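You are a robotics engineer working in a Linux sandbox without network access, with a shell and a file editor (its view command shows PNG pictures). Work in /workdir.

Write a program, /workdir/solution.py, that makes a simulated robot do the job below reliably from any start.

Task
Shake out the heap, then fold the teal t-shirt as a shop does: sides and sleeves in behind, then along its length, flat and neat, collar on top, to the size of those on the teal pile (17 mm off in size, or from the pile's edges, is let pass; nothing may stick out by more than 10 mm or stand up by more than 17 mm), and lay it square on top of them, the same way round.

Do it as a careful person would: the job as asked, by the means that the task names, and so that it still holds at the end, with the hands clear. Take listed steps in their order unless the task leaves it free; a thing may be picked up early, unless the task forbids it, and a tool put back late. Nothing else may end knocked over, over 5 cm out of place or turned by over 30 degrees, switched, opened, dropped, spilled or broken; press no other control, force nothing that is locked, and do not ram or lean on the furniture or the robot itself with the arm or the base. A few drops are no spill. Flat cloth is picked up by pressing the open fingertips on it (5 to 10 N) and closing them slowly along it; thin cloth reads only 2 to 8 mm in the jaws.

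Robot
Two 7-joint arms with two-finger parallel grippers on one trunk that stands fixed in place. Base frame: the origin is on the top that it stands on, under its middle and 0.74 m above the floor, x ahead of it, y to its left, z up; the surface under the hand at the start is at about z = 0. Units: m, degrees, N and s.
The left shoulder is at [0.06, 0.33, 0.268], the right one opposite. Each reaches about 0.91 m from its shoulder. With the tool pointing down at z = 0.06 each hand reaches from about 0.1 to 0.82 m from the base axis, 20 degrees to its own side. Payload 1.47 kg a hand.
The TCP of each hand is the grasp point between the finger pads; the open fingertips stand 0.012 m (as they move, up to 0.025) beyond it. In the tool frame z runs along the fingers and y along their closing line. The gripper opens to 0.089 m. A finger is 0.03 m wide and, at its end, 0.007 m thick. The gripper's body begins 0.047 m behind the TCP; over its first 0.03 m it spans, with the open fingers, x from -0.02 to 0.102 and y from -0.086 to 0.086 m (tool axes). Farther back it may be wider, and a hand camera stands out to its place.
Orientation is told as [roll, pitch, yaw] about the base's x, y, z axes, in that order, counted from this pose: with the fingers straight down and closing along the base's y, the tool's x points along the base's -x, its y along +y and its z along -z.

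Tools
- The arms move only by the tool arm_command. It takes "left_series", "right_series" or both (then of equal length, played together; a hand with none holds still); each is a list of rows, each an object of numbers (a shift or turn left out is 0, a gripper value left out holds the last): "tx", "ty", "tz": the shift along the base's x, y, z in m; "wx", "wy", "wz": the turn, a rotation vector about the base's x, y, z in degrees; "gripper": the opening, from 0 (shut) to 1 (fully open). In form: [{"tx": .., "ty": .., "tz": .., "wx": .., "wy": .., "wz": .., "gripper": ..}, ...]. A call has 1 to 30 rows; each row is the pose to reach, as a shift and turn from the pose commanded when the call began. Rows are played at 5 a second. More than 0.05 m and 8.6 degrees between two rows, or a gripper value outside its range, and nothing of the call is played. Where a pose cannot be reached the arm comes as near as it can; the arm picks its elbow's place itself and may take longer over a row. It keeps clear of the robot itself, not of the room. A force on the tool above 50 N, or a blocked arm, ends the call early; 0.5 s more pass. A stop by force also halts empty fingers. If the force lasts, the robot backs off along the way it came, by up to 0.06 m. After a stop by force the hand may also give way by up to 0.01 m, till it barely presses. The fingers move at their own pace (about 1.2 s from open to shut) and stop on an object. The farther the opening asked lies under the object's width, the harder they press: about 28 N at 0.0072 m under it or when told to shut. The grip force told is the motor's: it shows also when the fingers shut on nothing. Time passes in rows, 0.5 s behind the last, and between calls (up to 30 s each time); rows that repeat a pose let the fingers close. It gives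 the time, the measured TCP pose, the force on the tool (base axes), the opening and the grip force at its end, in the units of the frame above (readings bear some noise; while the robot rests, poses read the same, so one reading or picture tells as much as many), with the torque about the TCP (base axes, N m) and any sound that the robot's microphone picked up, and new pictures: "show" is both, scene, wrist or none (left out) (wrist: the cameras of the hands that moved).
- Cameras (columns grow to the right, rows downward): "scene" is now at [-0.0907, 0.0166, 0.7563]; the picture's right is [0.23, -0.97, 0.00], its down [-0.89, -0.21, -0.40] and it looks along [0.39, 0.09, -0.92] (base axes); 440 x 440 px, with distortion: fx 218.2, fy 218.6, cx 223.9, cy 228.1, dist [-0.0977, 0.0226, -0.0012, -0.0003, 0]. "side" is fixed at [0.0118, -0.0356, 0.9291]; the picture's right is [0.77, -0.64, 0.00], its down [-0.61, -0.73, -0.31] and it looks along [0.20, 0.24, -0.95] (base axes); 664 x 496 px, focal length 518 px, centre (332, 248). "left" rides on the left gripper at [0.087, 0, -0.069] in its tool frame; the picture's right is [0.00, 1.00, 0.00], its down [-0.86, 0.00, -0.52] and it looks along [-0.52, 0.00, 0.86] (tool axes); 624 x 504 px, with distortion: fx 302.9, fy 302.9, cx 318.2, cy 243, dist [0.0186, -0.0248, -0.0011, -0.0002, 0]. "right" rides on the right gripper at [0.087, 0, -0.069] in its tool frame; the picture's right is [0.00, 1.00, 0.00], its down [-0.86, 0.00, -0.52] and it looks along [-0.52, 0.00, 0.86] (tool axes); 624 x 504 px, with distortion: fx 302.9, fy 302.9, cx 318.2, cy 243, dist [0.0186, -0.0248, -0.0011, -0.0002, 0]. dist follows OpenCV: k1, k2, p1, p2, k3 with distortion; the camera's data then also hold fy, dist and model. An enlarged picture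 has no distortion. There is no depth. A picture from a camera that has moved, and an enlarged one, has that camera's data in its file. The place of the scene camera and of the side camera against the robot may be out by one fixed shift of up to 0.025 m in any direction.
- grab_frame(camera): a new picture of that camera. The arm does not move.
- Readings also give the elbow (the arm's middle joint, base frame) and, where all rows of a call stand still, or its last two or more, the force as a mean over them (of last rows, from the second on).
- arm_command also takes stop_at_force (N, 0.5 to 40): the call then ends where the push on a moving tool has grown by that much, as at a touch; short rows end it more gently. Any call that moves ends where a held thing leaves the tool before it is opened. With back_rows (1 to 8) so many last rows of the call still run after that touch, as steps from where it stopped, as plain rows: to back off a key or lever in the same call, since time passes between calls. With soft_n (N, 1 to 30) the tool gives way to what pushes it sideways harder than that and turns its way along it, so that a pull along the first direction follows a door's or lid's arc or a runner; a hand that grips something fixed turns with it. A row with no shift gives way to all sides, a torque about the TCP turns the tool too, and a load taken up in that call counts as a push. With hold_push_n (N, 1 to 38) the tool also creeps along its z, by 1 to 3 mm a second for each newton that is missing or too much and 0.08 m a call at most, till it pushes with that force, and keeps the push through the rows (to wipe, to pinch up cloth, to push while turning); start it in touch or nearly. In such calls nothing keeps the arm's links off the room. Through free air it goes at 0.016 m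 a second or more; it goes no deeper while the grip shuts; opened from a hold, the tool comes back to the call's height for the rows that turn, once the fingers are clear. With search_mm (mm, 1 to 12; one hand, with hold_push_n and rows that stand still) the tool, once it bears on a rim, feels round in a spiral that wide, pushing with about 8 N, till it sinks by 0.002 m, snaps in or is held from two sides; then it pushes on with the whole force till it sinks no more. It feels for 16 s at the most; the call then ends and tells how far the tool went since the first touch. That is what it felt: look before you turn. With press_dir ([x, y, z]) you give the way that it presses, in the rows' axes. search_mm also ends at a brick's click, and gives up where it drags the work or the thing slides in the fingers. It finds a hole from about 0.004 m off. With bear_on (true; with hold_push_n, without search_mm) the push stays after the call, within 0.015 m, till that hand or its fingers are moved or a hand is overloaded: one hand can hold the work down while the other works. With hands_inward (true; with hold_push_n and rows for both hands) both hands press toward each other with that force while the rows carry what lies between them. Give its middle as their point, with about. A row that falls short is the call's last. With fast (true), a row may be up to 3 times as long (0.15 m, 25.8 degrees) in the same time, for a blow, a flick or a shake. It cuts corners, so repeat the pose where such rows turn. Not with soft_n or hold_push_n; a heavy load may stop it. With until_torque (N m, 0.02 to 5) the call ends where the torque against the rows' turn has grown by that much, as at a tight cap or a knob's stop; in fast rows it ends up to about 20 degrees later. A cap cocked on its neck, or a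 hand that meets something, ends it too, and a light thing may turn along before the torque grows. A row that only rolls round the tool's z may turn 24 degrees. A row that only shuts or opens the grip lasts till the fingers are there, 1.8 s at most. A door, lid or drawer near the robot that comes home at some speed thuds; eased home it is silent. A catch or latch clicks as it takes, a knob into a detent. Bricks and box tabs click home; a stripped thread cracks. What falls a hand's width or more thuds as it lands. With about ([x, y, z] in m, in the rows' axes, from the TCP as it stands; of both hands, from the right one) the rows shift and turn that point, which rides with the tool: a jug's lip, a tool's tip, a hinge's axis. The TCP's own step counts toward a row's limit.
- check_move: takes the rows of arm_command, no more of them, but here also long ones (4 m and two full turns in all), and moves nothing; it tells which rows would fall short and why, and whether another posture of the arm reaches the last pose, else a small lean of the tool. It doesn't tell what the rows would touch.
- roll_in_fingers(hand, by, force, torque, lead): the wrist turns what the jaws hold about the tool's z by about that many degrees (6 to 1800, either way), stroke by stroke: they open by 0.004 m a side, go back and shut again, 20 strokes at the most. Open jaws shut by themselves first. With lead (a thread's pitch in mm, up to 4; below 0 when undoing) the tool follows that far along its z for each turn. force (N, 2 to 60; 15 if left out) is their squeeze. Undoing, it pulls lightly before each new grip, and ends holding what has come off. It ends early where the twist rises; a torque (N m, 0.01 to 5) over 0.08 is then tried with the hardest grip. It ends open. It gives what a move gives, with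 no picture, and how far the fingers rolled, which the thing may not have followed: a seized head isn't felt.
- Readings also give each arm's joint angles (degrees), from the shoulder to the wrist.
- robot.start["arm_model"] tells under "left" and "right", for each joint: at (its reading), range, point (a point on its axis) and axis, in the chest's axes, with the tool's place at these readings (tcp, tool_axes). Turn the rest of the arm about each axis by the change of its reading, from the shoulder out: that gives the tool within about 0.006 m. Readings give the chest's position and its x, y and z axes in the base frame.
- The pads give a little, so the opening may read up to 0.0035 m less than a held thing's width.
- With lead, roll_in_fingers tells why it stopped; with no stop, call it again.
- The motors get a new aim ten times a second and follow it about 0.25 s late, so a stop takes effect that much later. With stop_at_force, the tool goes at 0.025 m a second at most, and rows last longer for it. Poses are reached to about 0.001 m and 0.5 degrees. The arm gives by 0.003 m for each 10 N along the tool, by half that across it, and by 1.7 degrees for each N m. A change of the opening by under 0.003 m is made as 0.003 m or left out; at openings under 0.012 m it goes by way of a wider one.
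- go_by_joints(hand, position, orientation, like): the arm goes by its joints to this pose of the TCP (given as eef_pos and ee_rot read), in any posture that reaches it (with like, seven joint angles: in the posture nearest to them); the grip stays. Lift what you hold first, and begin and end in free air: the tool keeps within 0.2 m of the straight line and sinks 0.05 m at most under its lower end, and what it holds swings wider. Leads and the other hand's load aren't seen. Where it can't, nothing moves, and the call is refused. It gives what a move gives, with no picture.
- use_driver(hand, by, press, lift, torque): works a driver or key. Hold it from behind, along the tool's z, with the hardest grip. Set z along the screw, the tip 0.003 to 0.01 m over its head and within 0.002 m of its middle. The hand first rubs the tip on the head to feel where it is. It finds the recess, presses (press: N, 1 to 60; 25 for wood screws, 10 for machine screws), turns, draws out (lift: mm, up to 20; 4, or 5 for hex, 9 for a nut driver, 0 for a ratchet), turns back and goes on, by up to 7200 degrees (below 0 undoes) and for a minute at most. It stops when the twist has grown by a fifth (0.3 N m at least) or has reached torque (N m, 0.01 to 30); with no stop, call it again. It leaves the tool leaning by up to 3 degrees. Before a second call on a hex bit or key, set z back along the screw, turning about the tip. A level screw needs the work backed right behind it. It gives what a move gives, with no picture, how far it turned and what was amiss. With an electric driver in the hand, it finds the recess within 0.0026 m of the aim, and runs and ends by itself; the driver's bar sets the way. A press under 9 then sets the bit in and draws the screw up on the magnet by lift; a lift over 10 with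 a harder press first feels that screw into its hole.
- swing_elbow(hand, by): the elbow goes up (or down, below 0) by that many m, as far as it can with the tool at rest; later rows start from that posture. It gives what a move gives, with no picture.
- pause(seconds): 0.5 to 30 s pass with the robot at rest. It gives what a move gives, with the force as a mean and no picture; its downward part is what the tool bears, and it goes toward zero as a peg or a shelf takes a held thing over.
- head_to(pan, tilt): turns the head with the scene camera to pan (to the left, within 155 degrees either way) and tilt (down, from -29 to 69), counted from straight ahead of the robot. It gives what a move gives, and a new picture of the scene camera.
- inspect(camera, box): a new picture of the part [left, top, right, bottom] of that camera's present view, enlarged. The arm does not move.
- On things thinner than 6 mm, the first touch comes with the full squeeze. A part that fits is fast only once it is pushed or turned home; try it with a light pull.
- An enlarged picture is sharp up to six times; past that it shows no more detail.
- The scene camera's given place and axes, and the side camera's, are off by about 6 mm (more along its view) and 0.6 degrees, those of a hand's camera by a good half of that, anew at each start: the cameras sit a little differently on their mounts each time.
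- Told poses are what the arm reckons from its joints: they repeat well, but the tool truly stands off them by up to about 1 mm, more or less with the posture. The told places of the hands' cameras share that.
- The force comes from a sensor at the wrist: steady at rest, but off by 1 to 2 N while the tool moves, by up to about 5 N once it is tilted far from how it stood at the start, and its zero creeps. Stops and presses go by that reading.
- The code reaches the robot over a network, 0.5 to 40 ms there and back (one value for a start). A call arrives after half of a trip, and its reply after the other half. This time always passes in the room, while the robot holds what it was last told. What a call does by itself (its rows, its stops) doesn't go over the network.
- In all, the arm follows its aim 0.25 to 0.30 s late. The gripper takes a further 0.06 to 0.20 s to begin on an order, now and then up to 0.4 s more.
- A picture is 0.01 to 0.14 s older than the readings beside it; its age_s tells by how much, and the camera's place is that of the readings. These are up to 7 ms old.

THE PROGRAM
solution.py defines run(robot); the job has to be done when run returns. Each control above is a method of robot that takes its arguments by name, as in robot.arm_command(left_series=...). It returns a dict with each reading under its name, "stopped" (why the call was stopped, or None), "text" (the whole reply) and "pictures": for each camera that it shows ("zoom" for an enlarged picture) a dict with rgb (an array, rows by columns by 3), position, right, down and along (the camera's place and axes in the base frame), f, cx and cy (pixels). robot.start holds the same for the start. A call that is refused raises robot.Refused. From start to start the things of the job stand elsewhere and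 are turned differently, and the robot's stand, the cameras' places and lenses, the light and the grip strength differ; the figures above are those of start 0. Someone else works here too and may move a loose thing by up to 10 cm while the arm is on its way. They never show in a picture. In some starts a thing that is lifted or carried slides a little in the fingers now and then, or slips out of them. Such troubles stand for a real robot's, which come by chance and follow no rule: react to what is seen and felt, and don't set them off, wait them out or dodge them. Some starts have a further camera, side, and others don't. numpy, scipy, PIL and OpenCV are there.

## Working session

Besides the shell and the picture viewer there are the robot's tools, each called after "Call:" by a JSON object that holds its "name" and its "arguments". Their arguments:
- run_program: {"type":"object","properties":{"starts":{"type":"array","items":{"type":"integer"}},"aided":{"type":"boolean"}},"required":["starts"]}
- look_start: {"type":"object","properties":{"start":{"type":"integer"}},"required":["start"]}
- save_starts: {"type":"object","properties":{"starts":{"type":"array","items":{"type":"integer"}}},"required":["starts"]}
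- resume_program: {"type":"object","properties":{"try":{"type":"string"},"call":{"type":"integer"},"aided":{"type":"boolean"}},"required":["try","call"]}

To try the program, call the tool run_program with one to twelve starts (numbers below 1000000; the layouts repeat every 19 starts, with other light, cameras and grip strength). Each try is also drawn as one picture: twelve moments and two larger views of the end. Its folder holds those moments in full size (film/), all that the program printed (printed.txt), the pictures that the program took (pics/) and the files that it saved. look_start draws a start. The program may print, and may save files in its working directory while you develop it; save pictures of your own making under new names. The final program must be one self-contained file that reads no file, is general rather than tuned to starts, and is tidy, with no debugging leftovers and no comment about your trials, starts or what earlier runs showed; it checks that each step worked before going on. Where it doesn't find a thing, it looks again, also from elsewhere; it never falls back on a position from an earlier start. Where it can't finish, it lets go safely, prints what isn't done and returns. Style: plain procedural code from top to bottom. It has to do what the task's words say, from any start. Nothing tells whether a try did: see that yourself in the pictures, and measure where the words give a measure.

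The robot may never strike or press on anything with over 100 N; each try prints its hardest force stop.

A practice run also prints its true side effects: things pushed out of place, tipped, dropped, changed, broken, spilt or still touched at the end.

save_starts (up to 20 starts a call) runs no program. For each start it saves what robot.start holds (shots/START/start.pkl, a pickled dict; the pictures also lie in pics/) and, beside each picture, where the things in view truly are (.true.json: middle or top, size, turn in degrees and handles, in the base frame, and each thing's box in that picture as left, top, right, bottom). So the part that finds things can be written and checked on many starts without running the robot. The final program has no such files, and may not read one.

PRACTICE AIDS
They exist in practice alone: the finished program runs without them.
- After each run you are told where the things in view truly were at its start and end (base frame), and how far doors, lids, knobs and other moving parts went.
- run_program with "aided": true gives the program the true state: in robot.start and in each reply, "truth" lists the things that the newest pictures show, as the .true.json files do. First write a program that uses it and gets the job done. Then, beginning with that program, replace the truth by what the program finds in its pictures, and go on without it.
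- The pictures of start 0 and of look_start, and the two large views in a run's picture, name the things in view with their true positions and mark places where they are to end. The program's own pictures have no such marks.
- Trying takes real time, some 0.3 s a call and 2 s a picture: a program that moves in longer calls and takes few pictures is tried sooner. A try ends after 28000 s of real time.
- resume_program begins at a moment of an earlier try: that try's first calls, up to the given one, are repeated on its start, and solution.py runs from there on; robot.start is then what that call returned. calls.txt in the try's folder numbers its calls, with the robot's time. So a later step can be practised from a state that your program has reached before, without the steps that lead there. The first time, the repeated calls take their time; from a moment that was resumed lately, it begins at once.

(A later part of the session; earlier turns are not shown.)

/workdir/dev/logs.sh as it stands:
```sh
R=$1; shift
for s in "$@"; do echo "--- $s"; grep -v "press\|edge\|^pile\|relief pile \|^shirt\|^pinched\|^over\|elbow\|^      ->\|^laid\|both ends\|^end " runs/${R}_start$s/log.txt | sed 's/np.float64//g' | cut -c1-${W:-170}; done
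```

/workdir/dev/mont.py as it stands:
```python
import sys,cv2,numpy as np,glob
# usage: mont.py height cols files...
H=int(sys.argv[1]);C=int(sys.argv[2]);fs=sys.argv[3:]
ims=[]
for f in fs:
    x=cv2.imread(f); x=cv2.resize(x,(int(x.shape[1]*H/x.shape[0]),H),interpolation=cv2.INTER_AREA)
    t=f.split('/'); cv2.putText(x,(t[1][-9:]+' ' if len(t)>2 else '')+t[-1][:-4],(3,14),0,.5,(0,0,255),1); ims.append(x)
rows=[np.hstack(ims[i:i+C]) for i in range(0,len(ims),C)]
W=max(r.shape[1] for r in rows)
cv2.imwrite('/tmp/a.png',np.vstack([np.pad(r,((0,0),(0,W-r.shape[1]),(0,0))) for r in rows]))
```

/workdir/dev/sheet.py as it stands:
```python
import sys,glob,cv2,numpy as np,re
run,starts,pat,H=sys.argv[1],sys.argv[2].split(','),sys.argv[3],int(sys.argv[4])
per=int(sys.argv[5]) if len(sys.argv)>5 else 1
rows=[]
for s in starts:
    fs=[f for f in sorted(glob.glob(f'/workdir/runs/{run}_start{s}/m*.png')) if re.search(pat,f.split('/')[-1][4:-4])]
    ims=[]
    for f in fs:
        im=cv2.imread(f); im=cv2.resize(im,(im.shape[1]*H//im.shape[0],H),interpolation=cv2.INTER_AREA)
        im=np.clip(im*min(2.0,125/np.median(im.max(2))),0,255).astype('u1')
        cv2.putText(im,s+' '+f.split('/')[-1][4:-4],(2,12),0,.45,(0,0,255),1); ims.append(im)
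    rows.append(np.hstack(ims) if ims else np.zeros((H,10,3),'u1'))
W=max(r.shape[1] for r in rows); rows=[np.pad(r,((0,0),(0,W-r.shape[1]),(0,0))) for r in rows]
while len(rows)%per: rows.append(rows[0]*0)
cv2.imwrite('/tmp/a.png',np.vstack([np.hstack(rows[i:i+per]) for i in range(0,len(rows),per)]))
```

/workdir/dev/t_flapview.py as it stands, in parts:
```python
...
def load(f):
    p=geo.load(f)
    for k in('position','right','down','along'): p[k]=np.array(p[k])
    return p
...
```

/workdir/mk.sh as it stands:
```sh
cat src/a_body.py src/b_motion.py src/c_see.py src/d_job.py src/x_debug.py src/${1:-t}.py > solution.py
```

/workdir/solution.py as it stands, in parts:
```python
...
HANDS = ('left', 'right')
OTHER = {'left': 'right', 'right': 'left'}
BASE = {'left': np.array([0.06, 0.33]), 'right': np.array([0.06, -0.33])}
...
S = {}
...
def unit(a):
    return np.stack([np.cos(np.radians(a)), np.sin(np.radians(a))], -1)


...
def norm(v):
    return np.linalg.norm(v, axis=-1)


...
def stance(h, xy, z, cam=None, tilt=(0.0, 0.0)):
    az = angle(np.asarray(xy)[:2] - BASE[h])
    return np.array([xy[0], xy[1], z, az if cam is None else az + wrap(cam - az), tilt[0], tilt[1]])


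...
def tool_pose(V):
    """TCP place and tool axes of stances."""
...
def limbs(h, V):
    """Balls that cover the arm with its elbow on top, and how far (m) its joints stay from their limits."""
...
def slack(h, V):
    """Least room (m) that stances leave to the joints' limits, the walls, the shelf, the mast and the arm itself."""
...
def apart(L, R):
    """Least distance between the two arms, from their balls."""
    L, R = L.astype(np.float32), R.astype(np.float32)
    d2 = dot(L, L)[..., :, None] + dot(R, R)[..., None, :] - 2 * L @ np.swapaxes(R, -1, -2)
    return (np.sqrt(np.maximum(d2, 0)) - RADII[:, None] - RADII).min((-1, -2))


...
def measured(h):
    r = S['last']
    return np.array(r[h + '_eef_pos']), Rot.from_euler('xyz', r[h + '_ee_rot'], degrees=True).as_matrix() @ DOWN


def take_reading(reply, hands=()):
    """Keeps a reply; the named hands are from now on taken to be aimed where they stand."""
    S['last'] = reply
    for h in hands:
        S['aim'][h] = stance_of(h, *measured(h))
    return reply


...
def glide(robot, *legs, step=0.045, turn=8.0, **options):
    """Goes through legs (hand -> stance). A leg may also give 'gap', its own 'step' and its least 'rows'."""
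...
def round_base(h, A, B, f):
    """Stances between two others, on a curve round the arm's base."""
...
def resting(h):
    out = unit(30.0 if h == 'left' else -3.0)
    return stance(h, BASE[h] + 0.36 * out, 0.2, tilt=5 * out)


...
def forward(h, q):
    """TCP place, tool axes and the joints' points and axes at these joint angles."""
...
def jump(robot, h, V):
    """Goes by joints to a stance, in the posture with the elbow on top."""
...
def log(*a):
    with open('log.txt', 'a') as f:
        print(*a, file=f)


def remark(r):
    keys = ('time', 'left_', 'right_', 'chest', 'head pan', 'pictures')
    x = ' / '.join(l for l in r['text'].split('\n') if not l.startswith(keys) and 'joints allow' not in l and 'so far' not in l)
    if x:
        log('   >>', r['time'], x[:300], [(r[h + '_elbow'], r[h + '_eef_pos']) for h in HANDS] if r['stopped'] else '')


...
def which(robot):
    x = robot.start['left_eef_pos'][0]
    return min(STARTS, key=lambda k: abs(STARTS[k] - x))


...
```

Call:
{"name": "run_program", "arguments": {"starts": [0,3,11,1,2]}}

```text
start 0: the program ran to its end; ended at 230 s after 102 calls; force stops 0; side effects: tee pile was pushed out of place; picture: runs/024_start0/film.png
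truly, at the start (base frame, m): teal t-shirt middle [0.169, 0.057, 0.032], its own corners (two of the hem, then the upper outer ends) [[0.165, 0.136, 0.001], [0.174, 0.064, 0.001], [0.071, 0.008, 0.001], [0.246, 0.112, 0.001]], the middle of its top edge [0.147, -0.027, 0.005], 20% lying open
truly, at the end (base frame, m): teal t-shirt middle [0.309, 0.393, 0.055], its own corners (two of the hem, then the upper outer ends) [[0.417, 0.459, 0.045], [0.372, 0.318, 0.05], [0.307, 0.374, 0.052], [0.327, 0.375, 0.055]], the middle of its top edge [0.42, 0.356, 0.043], 30% lying open; folded teal t-shirt middle [0.322, 0.39, 0.031], turned -104.0 degrees; folded teal t-shirt middle [0.331, 0.39, 0.01], turned -107.0 degrees; duster middle [0.281, 0.764, 0.018], its own corners [[0.374, 0.816, 0.005], [0.371, 0.729, 0.01], [0.189, 0.758, 0.001], [0.242, 0.85, 0.001]], 25% lying open

start 3: the program ran to its end; ended at 213 s after 87 calls; force stops 0; side effects: none; picture: runs/024_start3/film.png
truly, at the start (base frame, m): teal t-shirt middle [0.151, 0.063, 0.032], its own corners (two of the hem, then the upper outer ends) [[0.155, -0.016, 0.001], [0.146, 0.056, 0.001], [0.249, 0.112, 0.001], [0.074, 0.008, 0.001]], the middle of its top edge [0.173, 0.147, 0.005], 20% lying open; folded teal t-shirt middle [0.089, 0.508, 0.031], turned -95.0 degrees
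truly, at the end (base frame, m): teal t-shirt middle [0.309, -0.016, 0.013], its own corners (two of the hem, then the upper outer ends) [[0.192, 0.002, 0.004], [0.212, -0.073, 0.006], [0.313, -0.033, 0.018], [0.309, 0.037, 0.02]], the middle of its top edge [0.202, -0.021, 0.002], 27% lying open; duster middle [0.281, 0.764, 0.018], its own corners [[0.375, 0.816, 0.005], [0.372, 0.729, 0.01], [0.19, 0.757, 0.001], [0.243, 0.85, 0.001]], 25% lying open; folded teal t-shirt middle [0.089, 0.508, 0.031], turned -95.0 degrees; folded teal t-shirt middle [0.099, 0.507, 0.01], turned -97.0 degrees

start 11: the program ran to its end; ended at 235 s after 109 calls; force stops 0; side effects: tee pile was pushed out of place; pressed on window with the arm or base; picture: runs/024_start11/film.png
truly, at the start (base frame, m): teal t-shirt middle [0.169, 0.057, 0.032], its own corners (two of the hem, then the upper outer ends) [[0.165, 0.136, 0.001], [0.174, 0.064, 0.001], [0.071, 0.008, 0.001], [0.246, 0.112, 0.001]], the middle of its top edge [0.147, -0.027, 0.005], 20% lying open; folded teal t-shirt middle [0.098, 0.528, 0.031], turned -117.0 degrees
truly, at the end (base frame, m): teal t-shirt middle [0.404, 0.323, 0.055], its own corners (two of the hem, then the upper outer ends) [[0.485, 0.383, 0.048], [0.436, 0.223, 0.048], [0.414, 0.267, 0.047], [0.435, 0.35, 0.061]], the middle of its top edge [0.518, 0.26, 0.04], 33% lying open; folded teal t-shirt middle [0.411, 0.314, 0.031], turned -117.0 degrees; folded teal t-shirt middle [0.418, 0.318, 0.01], turned -120.0 degrees; duster middle [0.281, 0.764, 0.018], its own corners [[0.375, 0.816, 0.005], [0.372, 0.729, 0.01], [0.19, 0.757, 0.001], [0.243, 0.85, 0.001]], 25% lying open

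start 1: the program ran to its end; ended at 230 s after 97 calls; force stops 0; side effects: none; picture: runs/024_start1/film.png
truly, at the start (base frame, m): teal t-shirt middle [0.485, 0.274, 0.032], its own corners (two of the hem, then the upper outer ends) [[0.538, 0.333, 0.001], [0.493, 0.276, 0.001], [0.381, 0.309, 0.001], [0.578, 0.259, 0.001]], the middle of its top edge [0.41, 0.231, 0.005], 20% lying open; folded teal t-shirt middle [0.264, -0.012, 0.031], turned 64.0 degrees; folded teal t-shirt middle [0.25, -0.012, 0.01], turned 61.0 degrees
truly, at the end (base frame, m): teal t-shirt middle [0.266, -0.028, 0.052], its own corners (two of the hem, then the upper outer ends) [[0.177, -0.084, 0.011], [0.259, 0.043, 0.051], [0.26, 0.006, 0.06], [0.219, -0.033, 0.045]], the middle of its top edge [0.156, 0.041, 0.038], 32% lying open; folded teal t-shirt middle [0.264, -0.011, 0.031], turned 64.0 degrees; folded teal t-shirt middle [0.25, -0.012, 0.01], turned 61.0 degrees

start 2: the program ran to its end; ended at 58 s after 26 calls; force stops 0; side effects: none; picture: runs/024_start2/film.png
truly, at the start (base frame, m): teal t-shirt middle [0.476, 0.292, 0.032], its own corners (two of the hem, then the upper outer ends) [[0.424, 0.232, 0.001], [0.468, 0.29, 0.001], [0.581, 0.257, 0.001], [0.383, 0.307, 0.001]], the middle of its top edge [0.551, 0.335, 0.005], 20% lying open; folded teal t-shirt middle [0.222, -0.096, 0.031], turned 59.0 degrees; folded teal t-shirt middle [0.206, -0.097, 0.01], turned 57.0 degrees
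truly, at the end (base frame, m): teal t-shirt middle [0.212, 0.205, 0.022], its own corners (two of the hem, then the upper outer ends) [[0.3, 0.167, 0.001], [0.259, 0.221, 0.001], [0.317, 0.311, 0.003], [0.059, 0.167, 0.012]], the middle of its top edge [0.225, 0.281, 0.007], 29% lying open; folded teal t-shirt middle [0.222, -0.096, 0.031], turned 59.0 degrees; folded teal t-shirt middle [0.206, -0.097, 0.01], turned 57.0 degrees
```

```bash
cd /workdir; W=220 sh dev/logs.sh 024 0 3 11 1 2 | grep -v "^side\|^turn over\|^hem room"
```

```text
--- 0
work place [0.41 0.  ] -180 -0.096
== spread 18.9
draw left [0.496 0.26 ] 0.025 1
stretch 0.228 1.8
hang top 0.009 print 198
== lay_by_hem 77.4
hem 0.309 [[0.557, 0.19], [0.575, -0.118]] area 0.0955
== fold_sides 111.4
open -180 [ 0.629 -0.   ] width 0.319 lengths [0.415 0.403] 0.431 sleeves [0.199 0.225] area 0.1382
== fold_length 156.3
strip widths [0.179 0.188 0.19  0.187 0.184] length 0.437
== carry 174.0
packet 0.212 0.194 fill 0.919 -176.5
relief packet median 0.032 p95 0.041 p99.5 0.045
landing [0.33  0.384] 0.0 186.1
drag left 0.025 [0.13, 0.544, 0.02, 75.909, -4.869, -19.398] [0.33, 0.384, 0.02, 75.91, -4.869, -19.398]
   z 0.031 -0.5
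   z 0.023 6.5
   z 0.015 26.2
   F [-9.8  7.7 23.7]
   >> 197.1 stopped in row 2 (left hand): the held thing left the tool; the commanded pose is now the measured one [([-0.058, 0.5259, 0.4589], [0.3291, 0.3772, 0.1203]), ([-0.0092, -0.397, 0.55], [0.4255, -0.3483, 0.225]
carry 0.012 {'left': ([0.422, 0.059, 0.001, 93.5, 0.305, -4.991], [0.25, 0.488, 0.049, 76.033, -1.207, -4.852]), 'right': ([0.431, -0.091, 0.001, 93.5, -1.221, 19.963], [0.213, 0.336, 0.049, 76.033, 4.827, 19.409])}
down t 217.5 | l [0.252, 0.483, 0.077] F9.4 gap 0.005 q[0, -36, -48, 167, -32, 46, 58] | r [0.218, 0.342, 0.082] F4.8 gap 0.0059 q[94, 42, -21, 91, 26, 30, -15]
   >> 221.4 stopped in row 7 (right hand): the arm was blocked (arm near the robot's body); the commanded pose is now the measured one [([-0.1681, 0.463, 0.407], [0.2429, 0.4838, 0.0764]), ([0.056, -0.0958, 0.452], [0.20
!! Halt an arm was stopped
--- 3
work place [0.39 0.  ] -180 -0.097
== spread 20.0
draw left [0.488 0.251] 0.025 1
stretch 0.26 2.6
hang top -0.006 print 0
change hands: room 0.016 ('left', 'right') {'left': [0.59, 0.0, 0.01, -31.91, 0.0, -0.0], 'right': [0.19, 0.0, 0.01, 68.5, 0.0, 0.0]} 70.9
stretch 0.25 1.6
hang top -0.004 print 642
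== lay_by_hem 115.4
hem 0.318 [[0.546, 0.109], [0.534, -0.209]] area 0.1022
== fold_sides 144.7
open 180 [ 0.612 -0.   ] width 0.326 lengths [0.424 0.422] 0.445 sleeves [0.211 0.202] area 0.1445
== fold_length 183.8
strip widths [0.184 0.186 0.184 0.18  0.185] length 0.447
== carry 202.8
   >> 208.4 the right forearm leant on something, up to 121 N / stopped in row 15 (right hand): the arm was blocked (forearm on something outside); the commanded pose is now the measured one [([-0.052, 0.408, 0.5331], [0
!! Halt an arm was stopped
--- 11
work place [0.39 0.  ] -180 -0.097
== spread 18.9
draw left [0.493 0.261] 0.025 1
stretch 0.226 1.7
hang top -0.009 print 458
== lay_by_hem 76.8
hem 0.293 [[0.525, 0.186], [0.549, -0.106]] area 0.0957
== fold_sides 105.5
open -179 [0.605 0.005] width 0.324 lengths [0.416 0.403] 0.43 sleeves [0.199 0.198] area 0.1395
== fold_length 146.4
strip widths [0.172 0.188 0.192 0.191 0.192] length 0.436
== carry 164.8
packet 0.221 0.2 fill 0.902 176.5
relief packet median 0.034 p95 0.052 p99.5 0.066
landing [0.421 0.311] 0.0 177.8
drag left 0.025 [0.101, 0.531, 0.02, 64.03, -10.948, -22.475] [0.421, 0.311, 0.02, 64.031, -10.947, -22.476]
   z 0.0325 0.1
   z 0.0245 5.0
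   z 0.0165 26.1
   F [-7.5  5.8 19.5]
   >> 191.9 stopped in row 2 (left hand): the held thing left the tool; the commanded pose is now the measured one [([0.1029, 0.343, 0.5622], [0.4192, 0.3089, 0.1245]), ([-0.0099, -0.3821, 0.5531], [0.426, -0.3491, 0.225
carry 0.023 {'left': ([0.422, 0.069, 0.001, 86.5, -0.916, -14.972], [0.358, 0.427, 0.051, 63.864, 11.347, -22.276]), 'right': ([0.413, -0.081, 0.001, 86.5, 1.221, 19.963], [0.289, 0.287, 0.051, 63.864, 33.373, 22.611])}
down t 215.4 | l [0.352, 0.42, 0.079] F2.1 gap 0.004 q[14, -19, -47, 161, 19, 35, 16] | r [0.287, 0.286, 0.082] F1.6 gap 0.004 q[114, 44, -45, 110, -6, 6, 28]
== neaten 218.5
   >> 222.8 the right forearm leant on something, up to 153 N / stopped in row 17 (right hand): the arm was blocked (forearm on something outside); the commanded pose is now the measured one [([-0.1049, 0.3301, 0.5159], 
!! Halt an arm was stopped
   >> 224.1 the right forearm leant on something, up to 12 N 
   >> 225.8 the right forearm leant on something, up to 100 N / stopped in row 3 (right hand): the arm was blocked; the commanded pose is now the measured one [([-0.0959, 0.33, 0.521], [0.3601, 0.3216, 0.2799]), ([0.0489
   >> 230.9 the right forearm leant on something, up to 143 N / stopped in row 5 (right hand): the arm was blocked (forearm on something outside); the commanded pose is now the measured one [([-0.055, 0.3391, 0.543], [0.
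   >> 233.6 the right forearm leant on something, up to 8 N 
   >> 234.7 the right forearm leant on something, up to 19 N 
--- 1
work place [0.5  0.27] -10 -0.117
== spread 19.3
stretch 0.26 2.6
hang top -0.02 print 0
== lay_by_hem 57.4
hem 0.314 [[0.408, 0.462], [0.316, 0.162]] area 0.0951
== fold_sides 87.2
open -8 [0.288 0.307] width 0.319 lengths [0.396 0.398] 0.418 sleeves [0.194 0.216] area 0.133
== fold_length 138.8
strip widths [0.134 0.167 0.174 0.175 0.177] length 0.428
== carry 156.7
packet 0.229 0.18 fill 0.919 -7.0
relief packet median 0.034 p95 0.048 p99.5 0.060
landing [ 0.265 -0.015] 0.0 167.6
carry 0.006 {'left': ([0.472, 0.367, 0.001, 83.0, -3.047, -24.814], [0.39, 0.012, 0.048, 64.687, -37.809, -9.773]), 'right': ([0.454, 0.218, 0.001, 83.0, -0.609, -4.963], [0.323, -0.129, 0.048, 64.687, -35.671, -5.253])}
down t 187.8 | l [0.395, 0.006, 0.076] F1.6 gap 0.0063 q[18, 32, 15, 102, 20, 74, 86] | r [0.328, -0.137, 0.077] F1.3 gap 0.0023 q[-12, 20, 42, 126, 0, 72, -33]
== neaten 191.0
relief piled median 0.031 p95 0.042 p99.5 0.046
relief patted median 0.027 p95 0.036 p99.5 0.039
== put_back 224.0
--- 2
work place [0.5  0.27] -10 -0.117
== spread 18.4
draw right [0.094 0.159] 0.019 1
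   >> 48.8 the left forearm leant on something, up to 55 N / stopped in row 12 (left hand): the arm was blocked (forearm on something outside); the commanded pose is now the measured one [([-0.1039, 0.364, 0.5142], [0.34
!! Halt an arm was stopped
```

```bash
cd /workdir; ls runs/024_start0 runs/024_start3 runs/024_start2; python3 dev/sheet.py 024 0,11,1 'rpacket|piled|patted' 260 1
```

```text
runs/024_start0:
calls.txt
film
film.png
log.txt
m01_search.png
m02_rpile.png
m03_heap.png
m04_dragged.png
m05_hang.png
m06_first.png
m07_open.png
m08_side.png
m09_side.png
m10_side.png
m11_packet.png
m12_rpacket.png
m13_search.png
m14_search.png
m15_hang.png
m16_down.png
pics
printed.txt
solution.py

runs/024_start2:
calls.txt
film
film.png
log.txt
m01_search.png
m02_rpile.png
m03_heap.png
pics
printed.txt
solution.py

runs/024_start3:
calls.txt
film
film.png
log.txt
m01_search.png
m02_rpile.png
m03_heap.png
m04_dragged.png
m05_hang.png
m06_turned.png
m07_hang.png
m08_first.png
m09_first.png
m10_open.png
m11_side.png
m12_side.png
pics
printed.txt
solution.py
```

View /tmp/a.png

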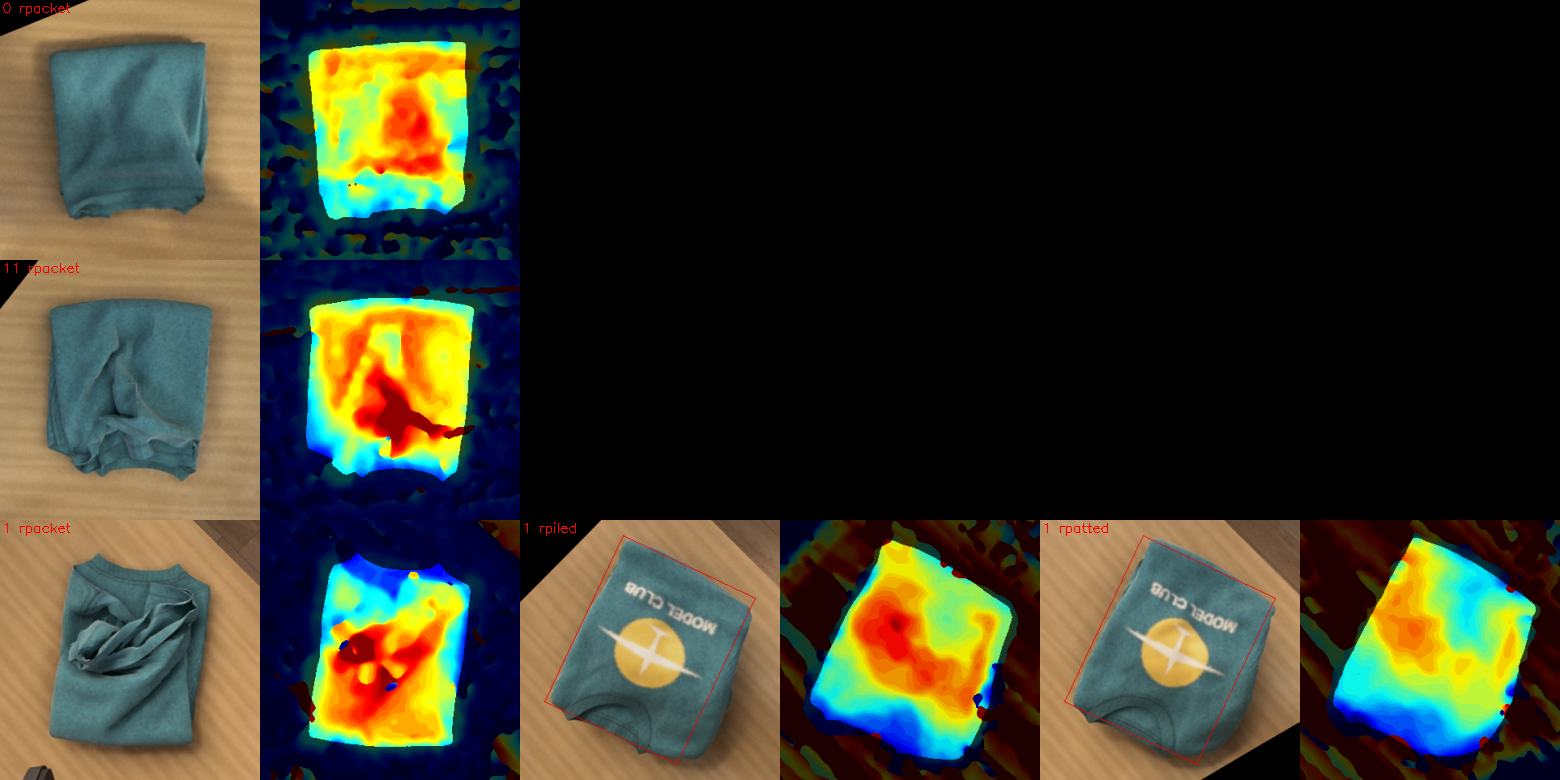

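```bash
cd /workdir; tail -12 runs/024_start3/log.txt | cut -c1-420; echo; tail -16 runs/024_start11/log.txt | cut -c1-420; echo; tail -8 runs/024_start2/log.txt | cut -c1-420; echo;  tail -8 runs/024_start0/log.txt | cut -c1-420; tail -8 runs/024_start3/calls.txt | cut -c1-200; grep -h elbow -A1 runs/024_start*/log.txt | cut -c1-200
```

```text
== fold_length 183.8
strip widths [0.184 0.186 0.184 0.18  0.185] length 0.447
turn over: room 0.006 {'right': ([0.617, -0.063, 0.001, -84.5, -5.014, -10.529], [0.213, -0.101, 0.016, -84.5, 0.958, -9.954]), 'left': ([0.612, 0.074, 0.001, 95.5, -5.014, -10.529], [0.193, 0.033, 0.016, 95.5, 0.958, -9.954])}
   press {'r': (1.2, 0.001), 'l': (2.4, 0.001)}
   press {'r': (4.9, -0.0022), 'l': (5.1, -0.0015)}
   press {'r': (6.2, -0.0033), 'l': (5.9, -0.0026)}
pinched t 194.7 | r [0.619, -0.072, 0.03] F8.3 gap 0.0032 q[40, 50, -19, 77, 9, 63, 106] | l [0.612, 0.062, 0.03] F7.1 gap 0.0032 q[24, 42, -2, 90, 17, 49, 106]
over t 200.5 | r [0.24, -0.108, 0.043] F1.2 gap 0.0028 q[67, -7, -14, 159, -14, 35, 150] | l [0.219, 0.025, 0.044] F0.4 gap 0.0032 q[46, -4, 17, 162, 22, 13, 138]
== carry 202.8
   >> 208.4 the right forearm leant on something, up to 121 N / stopped in row 15 (right hand): the arm was blocked (forearm on something outside); the commanded pose is now the measured one [([-0.052, 0.408, 0.5331], [0.381, 0.4921, 0.2217]), ([0.012, -0.4931, 0.5129], [0.4222, -0.3369, 0.2214])]
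!! Halt an arm was stopped
end t 212.7 | l [0.377, 0.513, 0.225] F0.4 gap 0.0884 q[19, -33, -43, 140, -26, 62, 22] | r [0.425, -0.349, 0.225] F0.4 gap 0.0888 q[59, -41, -52, 139, -36, 68, 30]

carry 0.023 {'left': ([0.422, 0.069, 0.001, 86.5, -0.916, -14.972], [0.358, 0.427, 0.051, 63.864, 11.347, -22.276]), 'right': ([0.413, -0.081, 0.001, 86.5, 1.221, 19.963], [0.289, 0.287, 0.051, 63.864, 33.373, 22.611])}
   press {'l': (8.5, 0.001), 'r': (8.5, 0.001)}
   press {'l': (7.7, 0.0021), 'r': (8.1, 0.0021)}
pinched t 202.6 | l [0.425, 0.06, 0.034] F7.5 gap 0.002 q[37, 14, -2, 137, 35, 23, 88] | r [0.417, -0.073, 0.035] F9.3 gap 0.0044 q[58, 13, -24, 140, 58, 24, -104]
   press {'l': (7.7, 0.001)}
pinched t 207.1 | l [0.421, 0.06, 0.034] F10.3 gap 0.0044 q[37, 14, -2, 138, 35, 23, 89]
down t 215.4 | l [0.352, 0.42, 0.079] F2.1 gap 0.004 q[14, -19, -47, 161, 19, 35, 16] | r [0.287, 0.286, 0.082] F1.6 gap 0.004 q[114, 44, -45, 110, -6, 6, 28]
== neaten 218.5
   >> 222.8 the right forearm leant on something, up to 153 N / stopped in row 17 (right hand): the arm was blocked (forearm on something outside); the commanded pose is now the measured one [([-0.1049, 0.3301, 0.5159], [0.3516, 0.3006, 0.2823]), ([0.0571, -0.5071, 0.5069], [0.454, -0.2846, 0.2203])]
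!! Halt an arm was stopped
   >> 224.1 the right forearm leant on something, up to 12 N 
   >> 225.8 the right forearm leant on something, up to 100 N / stopped in row 3 (right hand): the arm was blocked; the commanded pose is now the measured one [([-0.0959, 0.33, 0.521], [0.3601, 0.3216, 0.2799]), ([0.0489, -0.498, 0.5129], [0.452, -0.2882, 0.2261])]
   >> 230.9 the right forearm leant on something, up to 143 N / stopped in row 5 (right hand): the arm was blocked (forearm on something outside); the commanded pose is now the measured one [([-0.055, 0.3391, 0.543], [0.3839, 0.4183, 0.2535]), ([0.0272, -0.4939, 0.514], [0.4398, -0.3163, 0.2282])]
   >> 233.6 the right forearm leant on something, up to 8 N 
   >> 234.7 the right forearm leant on something, up to 19 N 
end t 234.7 | l [0.377, 0.513, 0.225] F-0.1 gap 0.0884 q[-1, -26, -25, 141, -13, 58, 11] | r [0.424, -0.349, 0.225] F0.2 gap 0.0884 q[59, -42, -52, 139, -36, 68, 30]

   press {'r': (3.0, -0.0003)}
   press {'r': (4.6, -0.0016)}
pinched t 42.1 | r [0.379, 0.308, 0.03] F4.4 gap 0.0037 q[60, 61, 14, 60, -37, 59, 93]
   >> 48.8 the left forearm leant on something, up to 55 N / stopped in row 12 (left hand): the arm was blocked (forearm on something outside); the commanded pose is now the measured one [([-0.1039, 0.364, 0.5142], [0.3478, 0.3817, 0.309]), ([0.0991, -0.2381, 0.548], [0.0926, 0.1548, 0.0853])]
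!! Halt an arm was stopped
   elbow left [-0.08  0.28  0.53] [-0.1039, 0.364, 0.5142] 51.2
      -> [-0.079, 0.2728, 0.525] 52.5 [-22.0, -40.5, 0.5, 139.1, 14.7, 79.1, -72.1]
end t 57.5 | l [0.377, 0.513, 0.225] F0.0 gap 0.0887 q[-46, -24, 14, 142, 7, 57, -6] | r [0.425, -0.349, 0.225] F0.1 gap 0.0887 q[1, -23, -4, 141, -2, 57, 1]

      -> [-0.1139, 0.3849, 0.5029] 201.6 [17.7, -48.0, 0.3, 140.9, -17.7, 87.2, 90.2]
   press {'l': (10.9, 0.001), 'r': (8.6, 0.001)}
   press {'l': (6.5, 0.0034), 'r': (6.4, 0.0022)}
pinched t 209.3 | l [0.425, 0.051, 0.033] F8.7 gap 0.0056 q[25, 16, 10, 134, 1, 25, 127] | r [0.433, -0.084, 0.036] F10.1 gap 0.0069 q[61, 16, -32, 136, 57, 32, -112]
down t 217.5 | l [0.252, 0.483, 0.077] F9.4 gap 0.005 q[0, -36, -48, 167, -32, 46, 58] | r [0.218, 0.342, 0.082] F4.8 gap 0.0059 q[94, 42, -21, 91, 26, 30, -15]
   >> 221.4 stopped in row 7 (right hand): the arm was blocked (arm near the robot's body); the commanded pose is now the measured one [([-0.1681, 0.463, 0.407], [0.2429, 0.4838, 0.0764]), ([0.056, -0.0958, 0.452], [0.2077, 0.3434, 0.0801])]
!! Halt an arm was stopped
end t 230.0 | l [0.377, 0.513, 0.224] F0.1 gap 0.0888 q[49, -60, -59, 137, -52, 82, 43] | r [0.426, -0.349, 0.225] F0.0 gap 0.0884 q[52, -36, -47, 140, -30, 64, 25]
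80 193.1 s arm_command
81 194.7 s arm_command
82 200.5 s arm_command
83 202.8 s arm_command
84 208.4 s arm_command
85 209.8 s arm_command
86 211.5 s arm_command
87 212.7 s arm_command
   elbow left [0.   0.37 0.56] [0.2011, 0.4909, 0.4749] 83.5
      -> [-0.0002, 0.3711, 0.5571] 87.2 [34.9, -24.2, 0.5, 113.1, 12.0, 77.7, -42.5]
--
   elbow left [-0.11  0.39  0.5 ] [-0.0631, 0.4829, 0.4918] 199.8
      -> [-0.1139, 0.3849, 0.5029] 201.6 [17.7, -48.0, 0.3, 140.9, -17.7, 87.2, 90.2]
--
   elbow left [-0.08  0.3   0.53] [-0.0828, 0.386, 0.523] 91.1
      -> [-0.077, 0.307, 0.531] 93.0 [-9.8, -38.1, -0.8, 126.7, 18.2, 75.8, -51.9]
--
   elbow left [-0.    0.29  0.56] [-0.044, 0.391, 0.5399] 215.7
      -> [-0.0031, 0.296, 0.5569] 217.4 [-29.1, -24.0, -0.8, 142.1, -0.3, 56.7, 0.4]
--
   elbow left [0.06 0.22 0.55] [-0.0189, 0.2301, 0.537] 18.9
      -> [0.053, 0.2239, 0.546] 22.9 [-87.5, -31.0, -2.2, 134.2, -0.5, 82.7, 4.2]
--
   elbow left [-0.06  0.44  0.52] [-0.129, 0.3261, 0.498] 28.8
      -> [-0.062, 0.4409, 0.516] 30.4 [42.0, -43.8, -0.4, 135.2, 17.8, 87.8, -88.1]
--
   elbow left [-0.06  0.21  0.51] [-0.147, 0.3491, 0.4809] 177.8
      -> [-0.0618, 0.206, 0.5101] 180.3 [-45.4, -45.9, 0.8, 137.8, -14.5, 98.2, 123.3]
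--
   elbow left [0.04 0.39 0.56] [-0.0569, 0.3501, 0.5412] 18.4
      -> [0.0421, 0.3851, 0.56] 22.6 [72.8, -21.4, 1.3, 139.1, -1.4, 44.4, 6.1]
--
   elbow left [-0.06  0.34  0.54] [-0.048, 0.4262, 0.5279] 26.4
      -> [-0.064, 0.3398, 0.538] 28.1 [4.7, -34.9, 0.1, 133.8, -0.2, 62.8, 0.0]
--
   elbow left [-0.08  0.28  0.53] [-0.1039, 0.364, 0.5142] 51.2
      -> [-0.079, 0.2728, 0.525] 52.5 [-22.0, -40.5, 0.5, 139.1, 14.7, 79.1, -72.1]
--
   elbow left [-0.    0.38  0.56] [0.16, 0.483, 0.503] 83.0
      -> [-0.0031, 0.378, 0.5549] 87.0 [38.0, -25.6, 0.9, 115.0, 7.0, 73.8, -21.8]
```

```bash
cd /workdir; ls runs/024_start3/film runs/024_start11/film; python3 dev/mont.py 380 4 runs/024_start3/film/*11* runs/024_start11/film/*11* runs/024_start0/film/*11* runs/024_start2/film/*10*; python3 - <<'E'
import pickle
s=pickle.load(open('/workdir/shots/0/start.pkl','rb'))
print(s['arm_model']['right'])
print(s['arm_model']['left']['range'])
E
```

```text
runs/024_start11/film:
00_0s.png
01_9s.png
02_29s.png
03_43s.png
04_65s.png
05_83s.png
06_101s.png
07_122s.png
08_153s.png
09_172s.png
10_207s.png
11_235s.png

runs/024_start3/film:
00_0s.png
01_9s.png
02_28s.png
03_49s.png
04_65s.png
05_83s.png
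06_99s.png
07_115s.png
08_142s.png
09_171s.png
10_190s.png
11_213s.png
{'at': [5.96, 8.6, 25.46, 100.23, -4.0, 71.9, -147.58], 'range': [[-175.0, 175.0], [-116.0, 118.0], [-175.0, 175.0], [-3.0, 181.0], [-175.0, 175.0], [-95.0, 178.0], [-175.0, 175.0]], 'point': [[0.06, -0.33, 0.0], [0.06, -0.33, 0.0], [0.1036, -0.3254, 0.2897], [0.1478, -0.2981, 0.2827], [0.446, -0.1153, 0.2506], [0.446, -0.1153, 0.2506], [0.5104, -0.0746, 0.1538]], 'axis': [[0.0, 0.0, 1.0], [-0.1039, 0.9946, 0.0], [0.1487, 0.0155, 0.9888], [-0.5166, 0.8538, 0.0643], [0.8034, 0.5093, -0.3084], [-0.536, 0.8442, -0.002], [0.0031, -0.0004, -1.0]], 'slides': [False, False, False, False, False, False, False], 'tcp': [0.5109, -0.0747, 0.004], 'tool_axes': [[-1.0, 0.0002, -0.0031], [0.0002, 1.0, -0.0004], [0.0031, -0.0004, -1.0]]}
[[-175.0, 175.0], [-116.0, 118.0], [-175.0, 175.0], [-3.0, 181.0], [-175.0, 175.0], [-95.0, 178.0], [-175.0, 175.0]]
```

```bash
cd /workdir; cat > src/t_ik.py <<'E'


import pickle
P = {}


def run(robot):
    data = []
    try:
        k = which(robot)
        h = 'right' if k == 1 else 'left'
        sgn = 1 if h == 'right' else -1
        S.update(aim={}, model=robot.start['arm_model'], chest=robot.start['chest position'], seen=None)
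        S['edges'] = [(unit(a), o, w) for a, o, w in (((0., .72, 'back'), (180., .08, False), (-90., .46, 'end')) if k != 1 else ((45,1.05,'end'),(135,.41,'back'),(-135,.35,'end'),(-45,.4,False)))]
        take_reading(robot.start, HANDS)
        for g in HANDS[::-1]:
            jump(robot, g, resting(g) if g == h else stance(g, BASE[g] + 0.42 * unit(-8 if g == 'right' else 40), 0.2))
        rs = np.random.RandomState(k)
        for n in range(36):
            while True:
                az = sgn * rs.uniform(-10, 50); r = rs.uniform(0.27, 0.62)
                V = stance(h, BASE[h] + r * unit(az), rs.uniform(0.1, 0.33), az + rs.uniform(-120, 120), rs.uniform(-20, 20, 2))
                way = round_base(h, S['aim'][h], V, np.linspace(0, 1, 5))
                if slack(h, way).min() > 0.015 and apart(limbs(h, way)[0], limbs(OTHER[h], S['aim'][OTHER[h]])[0]).min() > 0.05:
                    break
            q0, t0 = S['last'][h + '_joint angles'], S['last']['time']
            glide(robot, *[{h: W} for W in way[1:]], step=0.049, turn=8.4)
            q1, t1, E = S['last'][h + '_joint angles'], S['last']['time'], np.array(S['last'][h + '_elbow'])
            data.append(dict(h=h, q0=q0, q1=q1, way=way, dt=t1 - t0, E=E))
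            dev = norm(E - limbs(h, S['aim'][h])[0][11])
            log(n, [int(a) for a in q1], 'dev %.3f dt %.1f' % (dev, t1 - t0))
            if dev > 0.06:
                r = take_reading(robot.swing_elbow(hand=h, by=0.15))
                log('    swing', [int(a) for a in r[h + '_joint angles']], 'dev %.3f dt %.1f' % (norm(np.array(r[h + '_elbow']) - limbs(h, S['aim'][h])[0][11]), r['time'] - t1), 'tool %.4f' % norm(measured(h)[0] - tool_pose(S['aim'][h])[0]))
                remark(r)
    except Exception:
        log(traceback.format_exc())
    pickle.dump(dict(data=data, model=S['model'], chest=S['chest']), open('ik.pkl', 'wb'))
E
sh mk.sh t_ik; python3 -c "import ast;ast.parse(open('solution.py').read())"
```

```text
(no output)
```

Call:
{"name": "run_program", "arguments": {"starts": [0,1]}}

```text
start 0: the program ran to its end; ended at 127 s after 41 calls; force stops 0; side effects: none; picture: runs/025_start0/film.png
truly, at the start (base frame, m): teal t-shirt middle [0.169, 0.057, 0.032], its own corners (two of the hem, then the upper outer ends) [[0.165, 0.136, 0.001], [0.174, 0.064, 0.001], [0.071, 0.008, 0.001], [0.246, 0.112, 0.001]], the middle of its top edge [0.147, -0.027, 0.005], 20% lying open
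truly, at the end (base frame, m): teal t-shirt middle [0.169, 0.057, 0.032], its own corners (two of the hem, then the upper outer ends) [[0.165, 0.136, 0.001], [0.174, 0.064, 0.001], [0.071, 0.008, 0.001], [0.246, 0.112, 0.001]], the middle of its top edge [0.147, -0.027, 0.005], 20% lying open

start 1: the program ran to its end; ended at 139 s after 38 calls; force stops 0; side effects: none; picture: runs/025_start1/film.png
truly, at the start (base frame, m): teal t-shirt middle [0.485, 0.274, 0.032], its own corners (two of the hem, then the upper outer ends) [[0.538, 0.333, 0.001], [0.493, 0.276, 0.001], [0.381, 0.309, 0.001], [0.578, 0.259, 0.001]], the middle of its top edge [0.41, 0.231, 0.005], 20% lying open; folded teal t-shirt middle [0.264, -0.012, 0.031], turned 64.0 degrees; folded teal t-shirt middle [0.25, -0.012, 0.01], turned 61.0 degrees
truly, at the end (base frame, m): teal t-shirt middle [0.485, 0.274, 0.032], its own corners (two of the hem, then the upper outer ends) [[0.538, 0.333, 0.001], [0.493, 0.276, 0.001], [0.381, 0.309, 0.001], [0.578, 0.259, 0.001]], the middle of its top edge [0.41, 0.231, 0.005], 20% lying open
```

```bash
cd /workdir; paste runs/025_start0/log.txt runs/025_start1/log.txt | cut -c1-170 | head -50; cat > /tmp/ik.py <<'E'
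import numpy as np, pickle, sys
g={}; exec(open('/workdir/solution.py').read(),g); globals().update(g)
def emul(h,q,way,W,k0=0,n=8):
    q=np.array(q,float)
    for a,b in zip(way,way[1:]):
        for V in np.linspace(a,b,n+1)[1:]:
            p,R=tool_pose(V)
            for _ in range(2):
                t,Q,pts,ax=forward(h,q)
                miss=np.r_[p-t,0.3*Rot.from_matrix(R@Q.T).as_rotvec()]
                J=np.r_[np.cross(ax,t-pts).T,0.3*ax.T]
                JW=J*W
                q+=np.degrees(W*(JW.T@np.linalg.solve(JW@JW.T+1e-6*np.eye(6),miss)))
    return q
for k in (0,1):
    D=pickle.load(open(f'/workdir/runs/025_start{k}/ik.pkl','rb')); S['model']=D['model']; S['chest']=D['chest']
    err=[]
    for d in D['data']:
        q=emul(d['h'],d['q0'],d['way'],np.ones(7))
        E=forward(d['h'],q)[2][3]
        err.append(norm(E-d['E']))
        if len(err)<14: print(np.round(d['q0']).astype(int),np.round(d['q1']).astype(int),np.round(q).astype(int),round(err[-1],3))
    print(np.round(np.sort(err),3))
E
python3 /tmp/ik.py
```

```text
0 [1, 13, 26, 95, -10, 78, 17] dev 0.023 dt 2.7	0 [12, 31, 10, 90, -15, 79, 59] dev 0.018 dt 3.0
1 [-4, 15, 27, 82, -13, 73, -20] dev 0.024 dt 2.2	1 [-7, -12, 4, 131, 9, 64, -17] dev 0.006 dt 3.0
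2 [1, 4, 25, 92, 2, 87, 43] dev 0.008 dt 2.2	2 [-4, 28, 7, 94, -1, 60, -40] dev 0.012 dt 2.1
3 [0, -35, 14, 138, 25, 85, 15] dev 0.056 dt 2.2	3 [-11, -21, 5, 123, 8, 86, -118] dev 0.011 dt 3.0
4 [1, -29, 1, 146, 22, 44, -34] dev 0.006 dt 2.2	4 [17, 29, 23, 95, 10, 59, 100] dev 0.042 dt 5.4
5 [4, -28, -5, 135, 7, 73, -64] dev 0.017 dt 2.1	5 [-8, -16, 6, 116, -5, 72, -4] dev 0.011 dt 3.9
6 [8, -23, -9, 129, 1, 85, -86] dev 0.021 dt 1.4	6 [12, 14, 19, 124, -19, 20, -44] dev 0.024 dt 3.7
7 [28, -49, 12, 145, -1, 66, -97] dev 0.070 dt 2.2	7 [12, 12, -3, 120, -17, 34, 28] dev 0.004 dt 3.0
    swing [41, -48, 3, 145, -9, 67, -89] dev 0.021 dt 1.0 tool 0.0007	8 [12, -12, -1, 145, -8, 60, -34] dev 0.003 dt 2.9
   >> 25.3 left hand out of reach, approached as far as the arm can: row 1 	9 [2, 1, -6, 102, 0, 93, 20] dev 0.002 dt 3.0
8 [52, -3, -10, 111, 17, 68, -123] dev 0.003 dt 2.2	10 [23, -9, 15, 111, -19, 75, -6] dev 0.014 dt 3.0
9 [27, -15, -15, 135, -8, 78, -12] dev 0.023 dt 4.6	11 [2, 5, -3, 117, -8, 40, 86] dev 0.002 dt 3.9
10 [43, -17, -9, 130, -19, 74, -80] dev 0.016 dt 3.0	12 [19, 5, 21, 95, -13, 75, -21] dev 0.009 dt 4.6
11 [27, 16, -25, 108, 21, 66, 35] dev 0.030 dt 4.5	13 [-6, 17, 13, 97, 0, 58, -111] dev 0.016 dt 3.0
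12 [50, -53, -19, 144, -12, 75, -105] dev 0.120 dt 5.4	14 [4, 28, -5, 78, -8, 77, -13] dev 0.009 dt 3.7
    swing [30, -49, -7, 144, 0, 74, -118] dev 0.041 dt 1.2 tool 0.0008	15 [23, 11, 19, 121, 2, 53, -31] dev 0.017 dt 3.8
   >> 46.2 left hand out of reach, approached as far as the arm can: row 1 	16 [15, -9, 12, 111, 25, 88, -48] dev 0.011 dt 2.2
13 [29, 28, 8, 86, -9, 64, 24] dev 0.013 dt 3.8	17 [25, 20, 6, 107, -7, 33, 92] dev 0.010 dt 3.9
14 [32, -17, 12, 119, -13, 71, 29] dev 0.020 dt 2.3	18 [-7, 4, 6, 103, -17, 64, -89] dev 0.002 dt 4.6
15 [27, -2, 6, 99, -1, 88, 35] dev 0.002 dt 1.4	19 [8, 16, 10, 112, 19, 44, 35] dev 0.013 dt 3.7
16 [13, -24, -20, 132, -5, 66, -45] dev 0.048 dt 2.2	20 [35, 35, 9, 61, -4, 106, 90] dev 0.014 dt 2.4
17 [3, -20, -1, 133, -8, 64, 28] dev 0.004 dt 2.2	21 [-7, 40, -2, 52, 10, 98, 67] dev 0.004 dt 2.9
18 [23, -3, 11, 102, -11, 92, -25] dev 0.004 dt 3.0	22 [-14, 8, 17, 85, -2, 96, -81] dev 0.010 dt 4.7
19 [36, 19, 10, 104, -25, 67, 121] dev 0.015 dt 3.8	23 [18, 34, 7, 78, 2, 83, 113] dev 0.013 dt 5.4
20 [19, -4, 19, 124, -2, 51, -101] dev 0.008 dt 6.1	24 [-3, 2, 32, 120, -8, 57, -110] dev 0.006 dt 6.1
21 [17, -26, 1, 140, 24, 72, -130] dev 0.005 dt 1.4	25 [10, 28, 17, 69, -5, 101, 61] dev 0.023 dt 5.5
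22 [-11, -45, 40, 153, 50, 58, 62] dev 0.159 dt 6.3	26 [3, -23, 12, 127, 19, 82, 87] dev 0.030 dt 2.2
    swing [21, -35, 12, 156, 27, 44, 80] dev 0.041 dt 1.3 tool 0.0007	27 [5, 13, 3, 96, -16, 82, -91] dev 0.004 dt 5.4
   >> 80.0 left hand out of reach, approached as far as the arm can: row 1 	28 [20, 12, 8, 87, -5, 63, -10] dev 0.007 dt 3.0
23 [19, -9, -17, 127, -11, 44, -53] dev 0.015 dt 4.0	29 [11, -19, -2, 136, 18, 44, -27] dev 0.005 dt 2.1
24 [28, 0, -10, 106, 12, 73, -53] dev 0.002 dt 2.1	30 [15, 44, -5, 60, 7, 89, 86] dev 0.008 dt 4.0
25 [10, -2, -21, 123, 11, 66, 37] dev 0.004 dt 3.8	31 [-26, 16, 21, 102, 10, 60, -114] dev 0.025 dt 5.4
26 [18, -39, -10, 142, -23, 78, 12] dev 0.046 dt 2.1	32 [28, 22, 22, 89, -24, 69, 5] dev 0.030 dt 3.1
27 [54, -8, -9, 115, 4, 92, -61] dev 0.007 dt 3.8	33 [-2, 10, 18, 122, 12, 47, -34] dev 0.015 dt 2.2
28 [23, -14, -6, 127, -18, 68, 94] dev 0.008 dt 5.4	34 [4, 12, 3, 100, 2, 55, 73] dev 0.004 dt 3.8
29 [15, 14, -12, 111, 18, 47, 94] dev 0.014 dt 2.2	35 [-19, 8, 5, 97, 12, 98, -108] dev 0.004 dt 4.6
30 [21, 5, 23, 122, 17, 39, -83] dev 0.011 dt 6.1	
31 [1, -3, 2, 122, -3, 70, -5] dev 0.001 dt 3.9	
32 [39, -40, 2, 151, 0, 59, -87] dev 0.012 dt 3.8	
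33 [10, -12, 20, 140, -9, 66, 8] dev 0.023 dt 3.8	
34 [18, 11, 22, 86, -8, 83, -95] dev 0.017 dt 3.8	
35 [21, 6, 26, 116, 0, 83, -95] dev 0.014 dt 2.1	
[-29 -24  -1 142   0  57   0] [  1  13  27  95 -10  79  18] [  0  13  28  95 -10  79  18] 0.002
[  1  13  27  95 -10  79  18] [ -4  15  27  83 -13  73 -20] [ -5  15  28  83 -13  73 -20] 0.001
[ -4  15  27  83 -13  73 -20] [ 1  4 26 93  2 87 43] [ 0  5 26 93  3 87 43] 0.001
[ 1  4 26 93  2 87 43] [ -1 -36  15 139  25  86  16] [  2 -36  13 139  24  85  17] 0.008
[ -1 -36  15 139  25  86  16] [  1 -29   2 146  22  44 -34] [  1 -29   2 146  23  44 -35] 0.001
[  1 -29   2 146  22  44 -34] [  4 -28  -6 136   8  74 -65] [  4 -28  -6 135   8  74 -65] 0.001
[  4 -28  -6 136   8  74 -65] [  8 -23 -10 130   2  85 -87] [  8 -23  -9 130   2  85 -87] 0.001
[  8 -23 -10 130   2  85 -87] [ 29 -50  12 146  -1  67 -98] [ 29 -49  12 145  -2  67 -97] 0.004
[ 41 -48   4 146 -10  68 -90] [  53   -3  -10  111   18   69 -123] [  53   -3  -10  111   18   69 -123] 0.001
[  53   -3  -10  111   18   69 -123] [ 28 -16 -16 135  -8  79 -13] [ 28 -15 -16 135  -8  79 -13] 0.002
[ 28 -16 -16 135  -8  79 -13] [ 44 -17 -10 131 -20  74 -81] [ 45 -17 -11 130 -20  75 -80] 0.002
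[ 44 -17 -10 131 -20  74 -81] [ 27  17 -25 108  22  66  35] [ 26  17 -23 109  21  66  35] 0.003
[ 27  17 -25 108  22  66  35] [  50  -53  -19  144  -12   76 -106] [  50  -53  -19  144  -13   76 -105] 0.001
[0.    0.001 0.001 0.001 0.001 0.001 0.001 0.001 0.001 0.001 0.001 0.001
 0.001 0.001 0.001 0.001 0.001 0.001 0.002 0.002 0.002 0.002 0.002 0.002
 0.002 0.002 0.002 0.002 0.002 0.003 0.003 0.004 0.008 0.009 0.009 0.014]
[ -2 -24  -1 142   0  57   0] [ 12  31  10  90 -15  79  60] [ 12  31  10  90 -15  79  60] 0.001
[ 12  31  10  90 -15  79  60] [ -8 -12   5 131   9  65 -18] [ -8 -12   5 131   9  65 -18] 0.0
[ -8 -12   5 131   9  65 -18] [ -5  28   7  94  -2  61 -41] [ -5  28   8  95  -1  60 -41] 0.001
[ -5  28   7  94  -2  61 -41] [ -11  -22    5  124    8   86 -118] [ -12  -22    6  123    9   86 -119] 0.003
[ -11  -22    5  124    8   86 -118] [ 17  29  23  95  10  59 100] [ 18  29  23  95  11  59 100] 0.002
[ 17  29  23  95  10  59 100] [ -8 -17   7 117  -6  72  -4] [ -9 -17   8 117  -5  72  -5] 0.003
[ -8 -17   7 117  -6  72  -4] [ 13  15  19 125 -19  20 -44] [ 12  15  20 125 -18  20 -45] 0.001
[ 13  15  19 125 -19  20 -44] [ 13  12  -4 120 -18  34  28] [ 13  12  -4 120 -18  34  28] 0.001
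[ 13  12  -4 120 -18  34  28] [ 13 -12  -2 145  -8  61 -34] [ 13 -13  -2 146  -9  60 -34] 0.002
[ 13 -12  -2 145  -8  61 -34] [  3   2  -7 103   1  93  20] [  3   2  -7 103   0  93  20] 0.001
[  3   2  -7 103   1  93  20] [ 24 -10  16 112 -20  76  -7] [ 24 -10  15 112 -19  75  -7] 0.002
[ 24 -10  16 112 -20  76  -7] [  2   6  -3 118  -8  40  86] [  2   5  -3 118  -8  40  87] 0.001
[  2   6  -3 118  -8  40  86] [ 20   6  21  96 -14  76 -21] [ 20   6  21  96 -14  76 -21] 0.001
[0.    0.    0.001 0.001 0.001 0.001 0.001 0.001 0.001 0.001 0.001 0.001
 0.001 0.001 0.001 0.001 0.001 0.001 0.001 0.001 0.001 0.001 0.001 0.002
 0.002 0.002 0.002 0.002 0.002 0.003 0.003 0.003 0.003 0.003 0.003 0.004]
```

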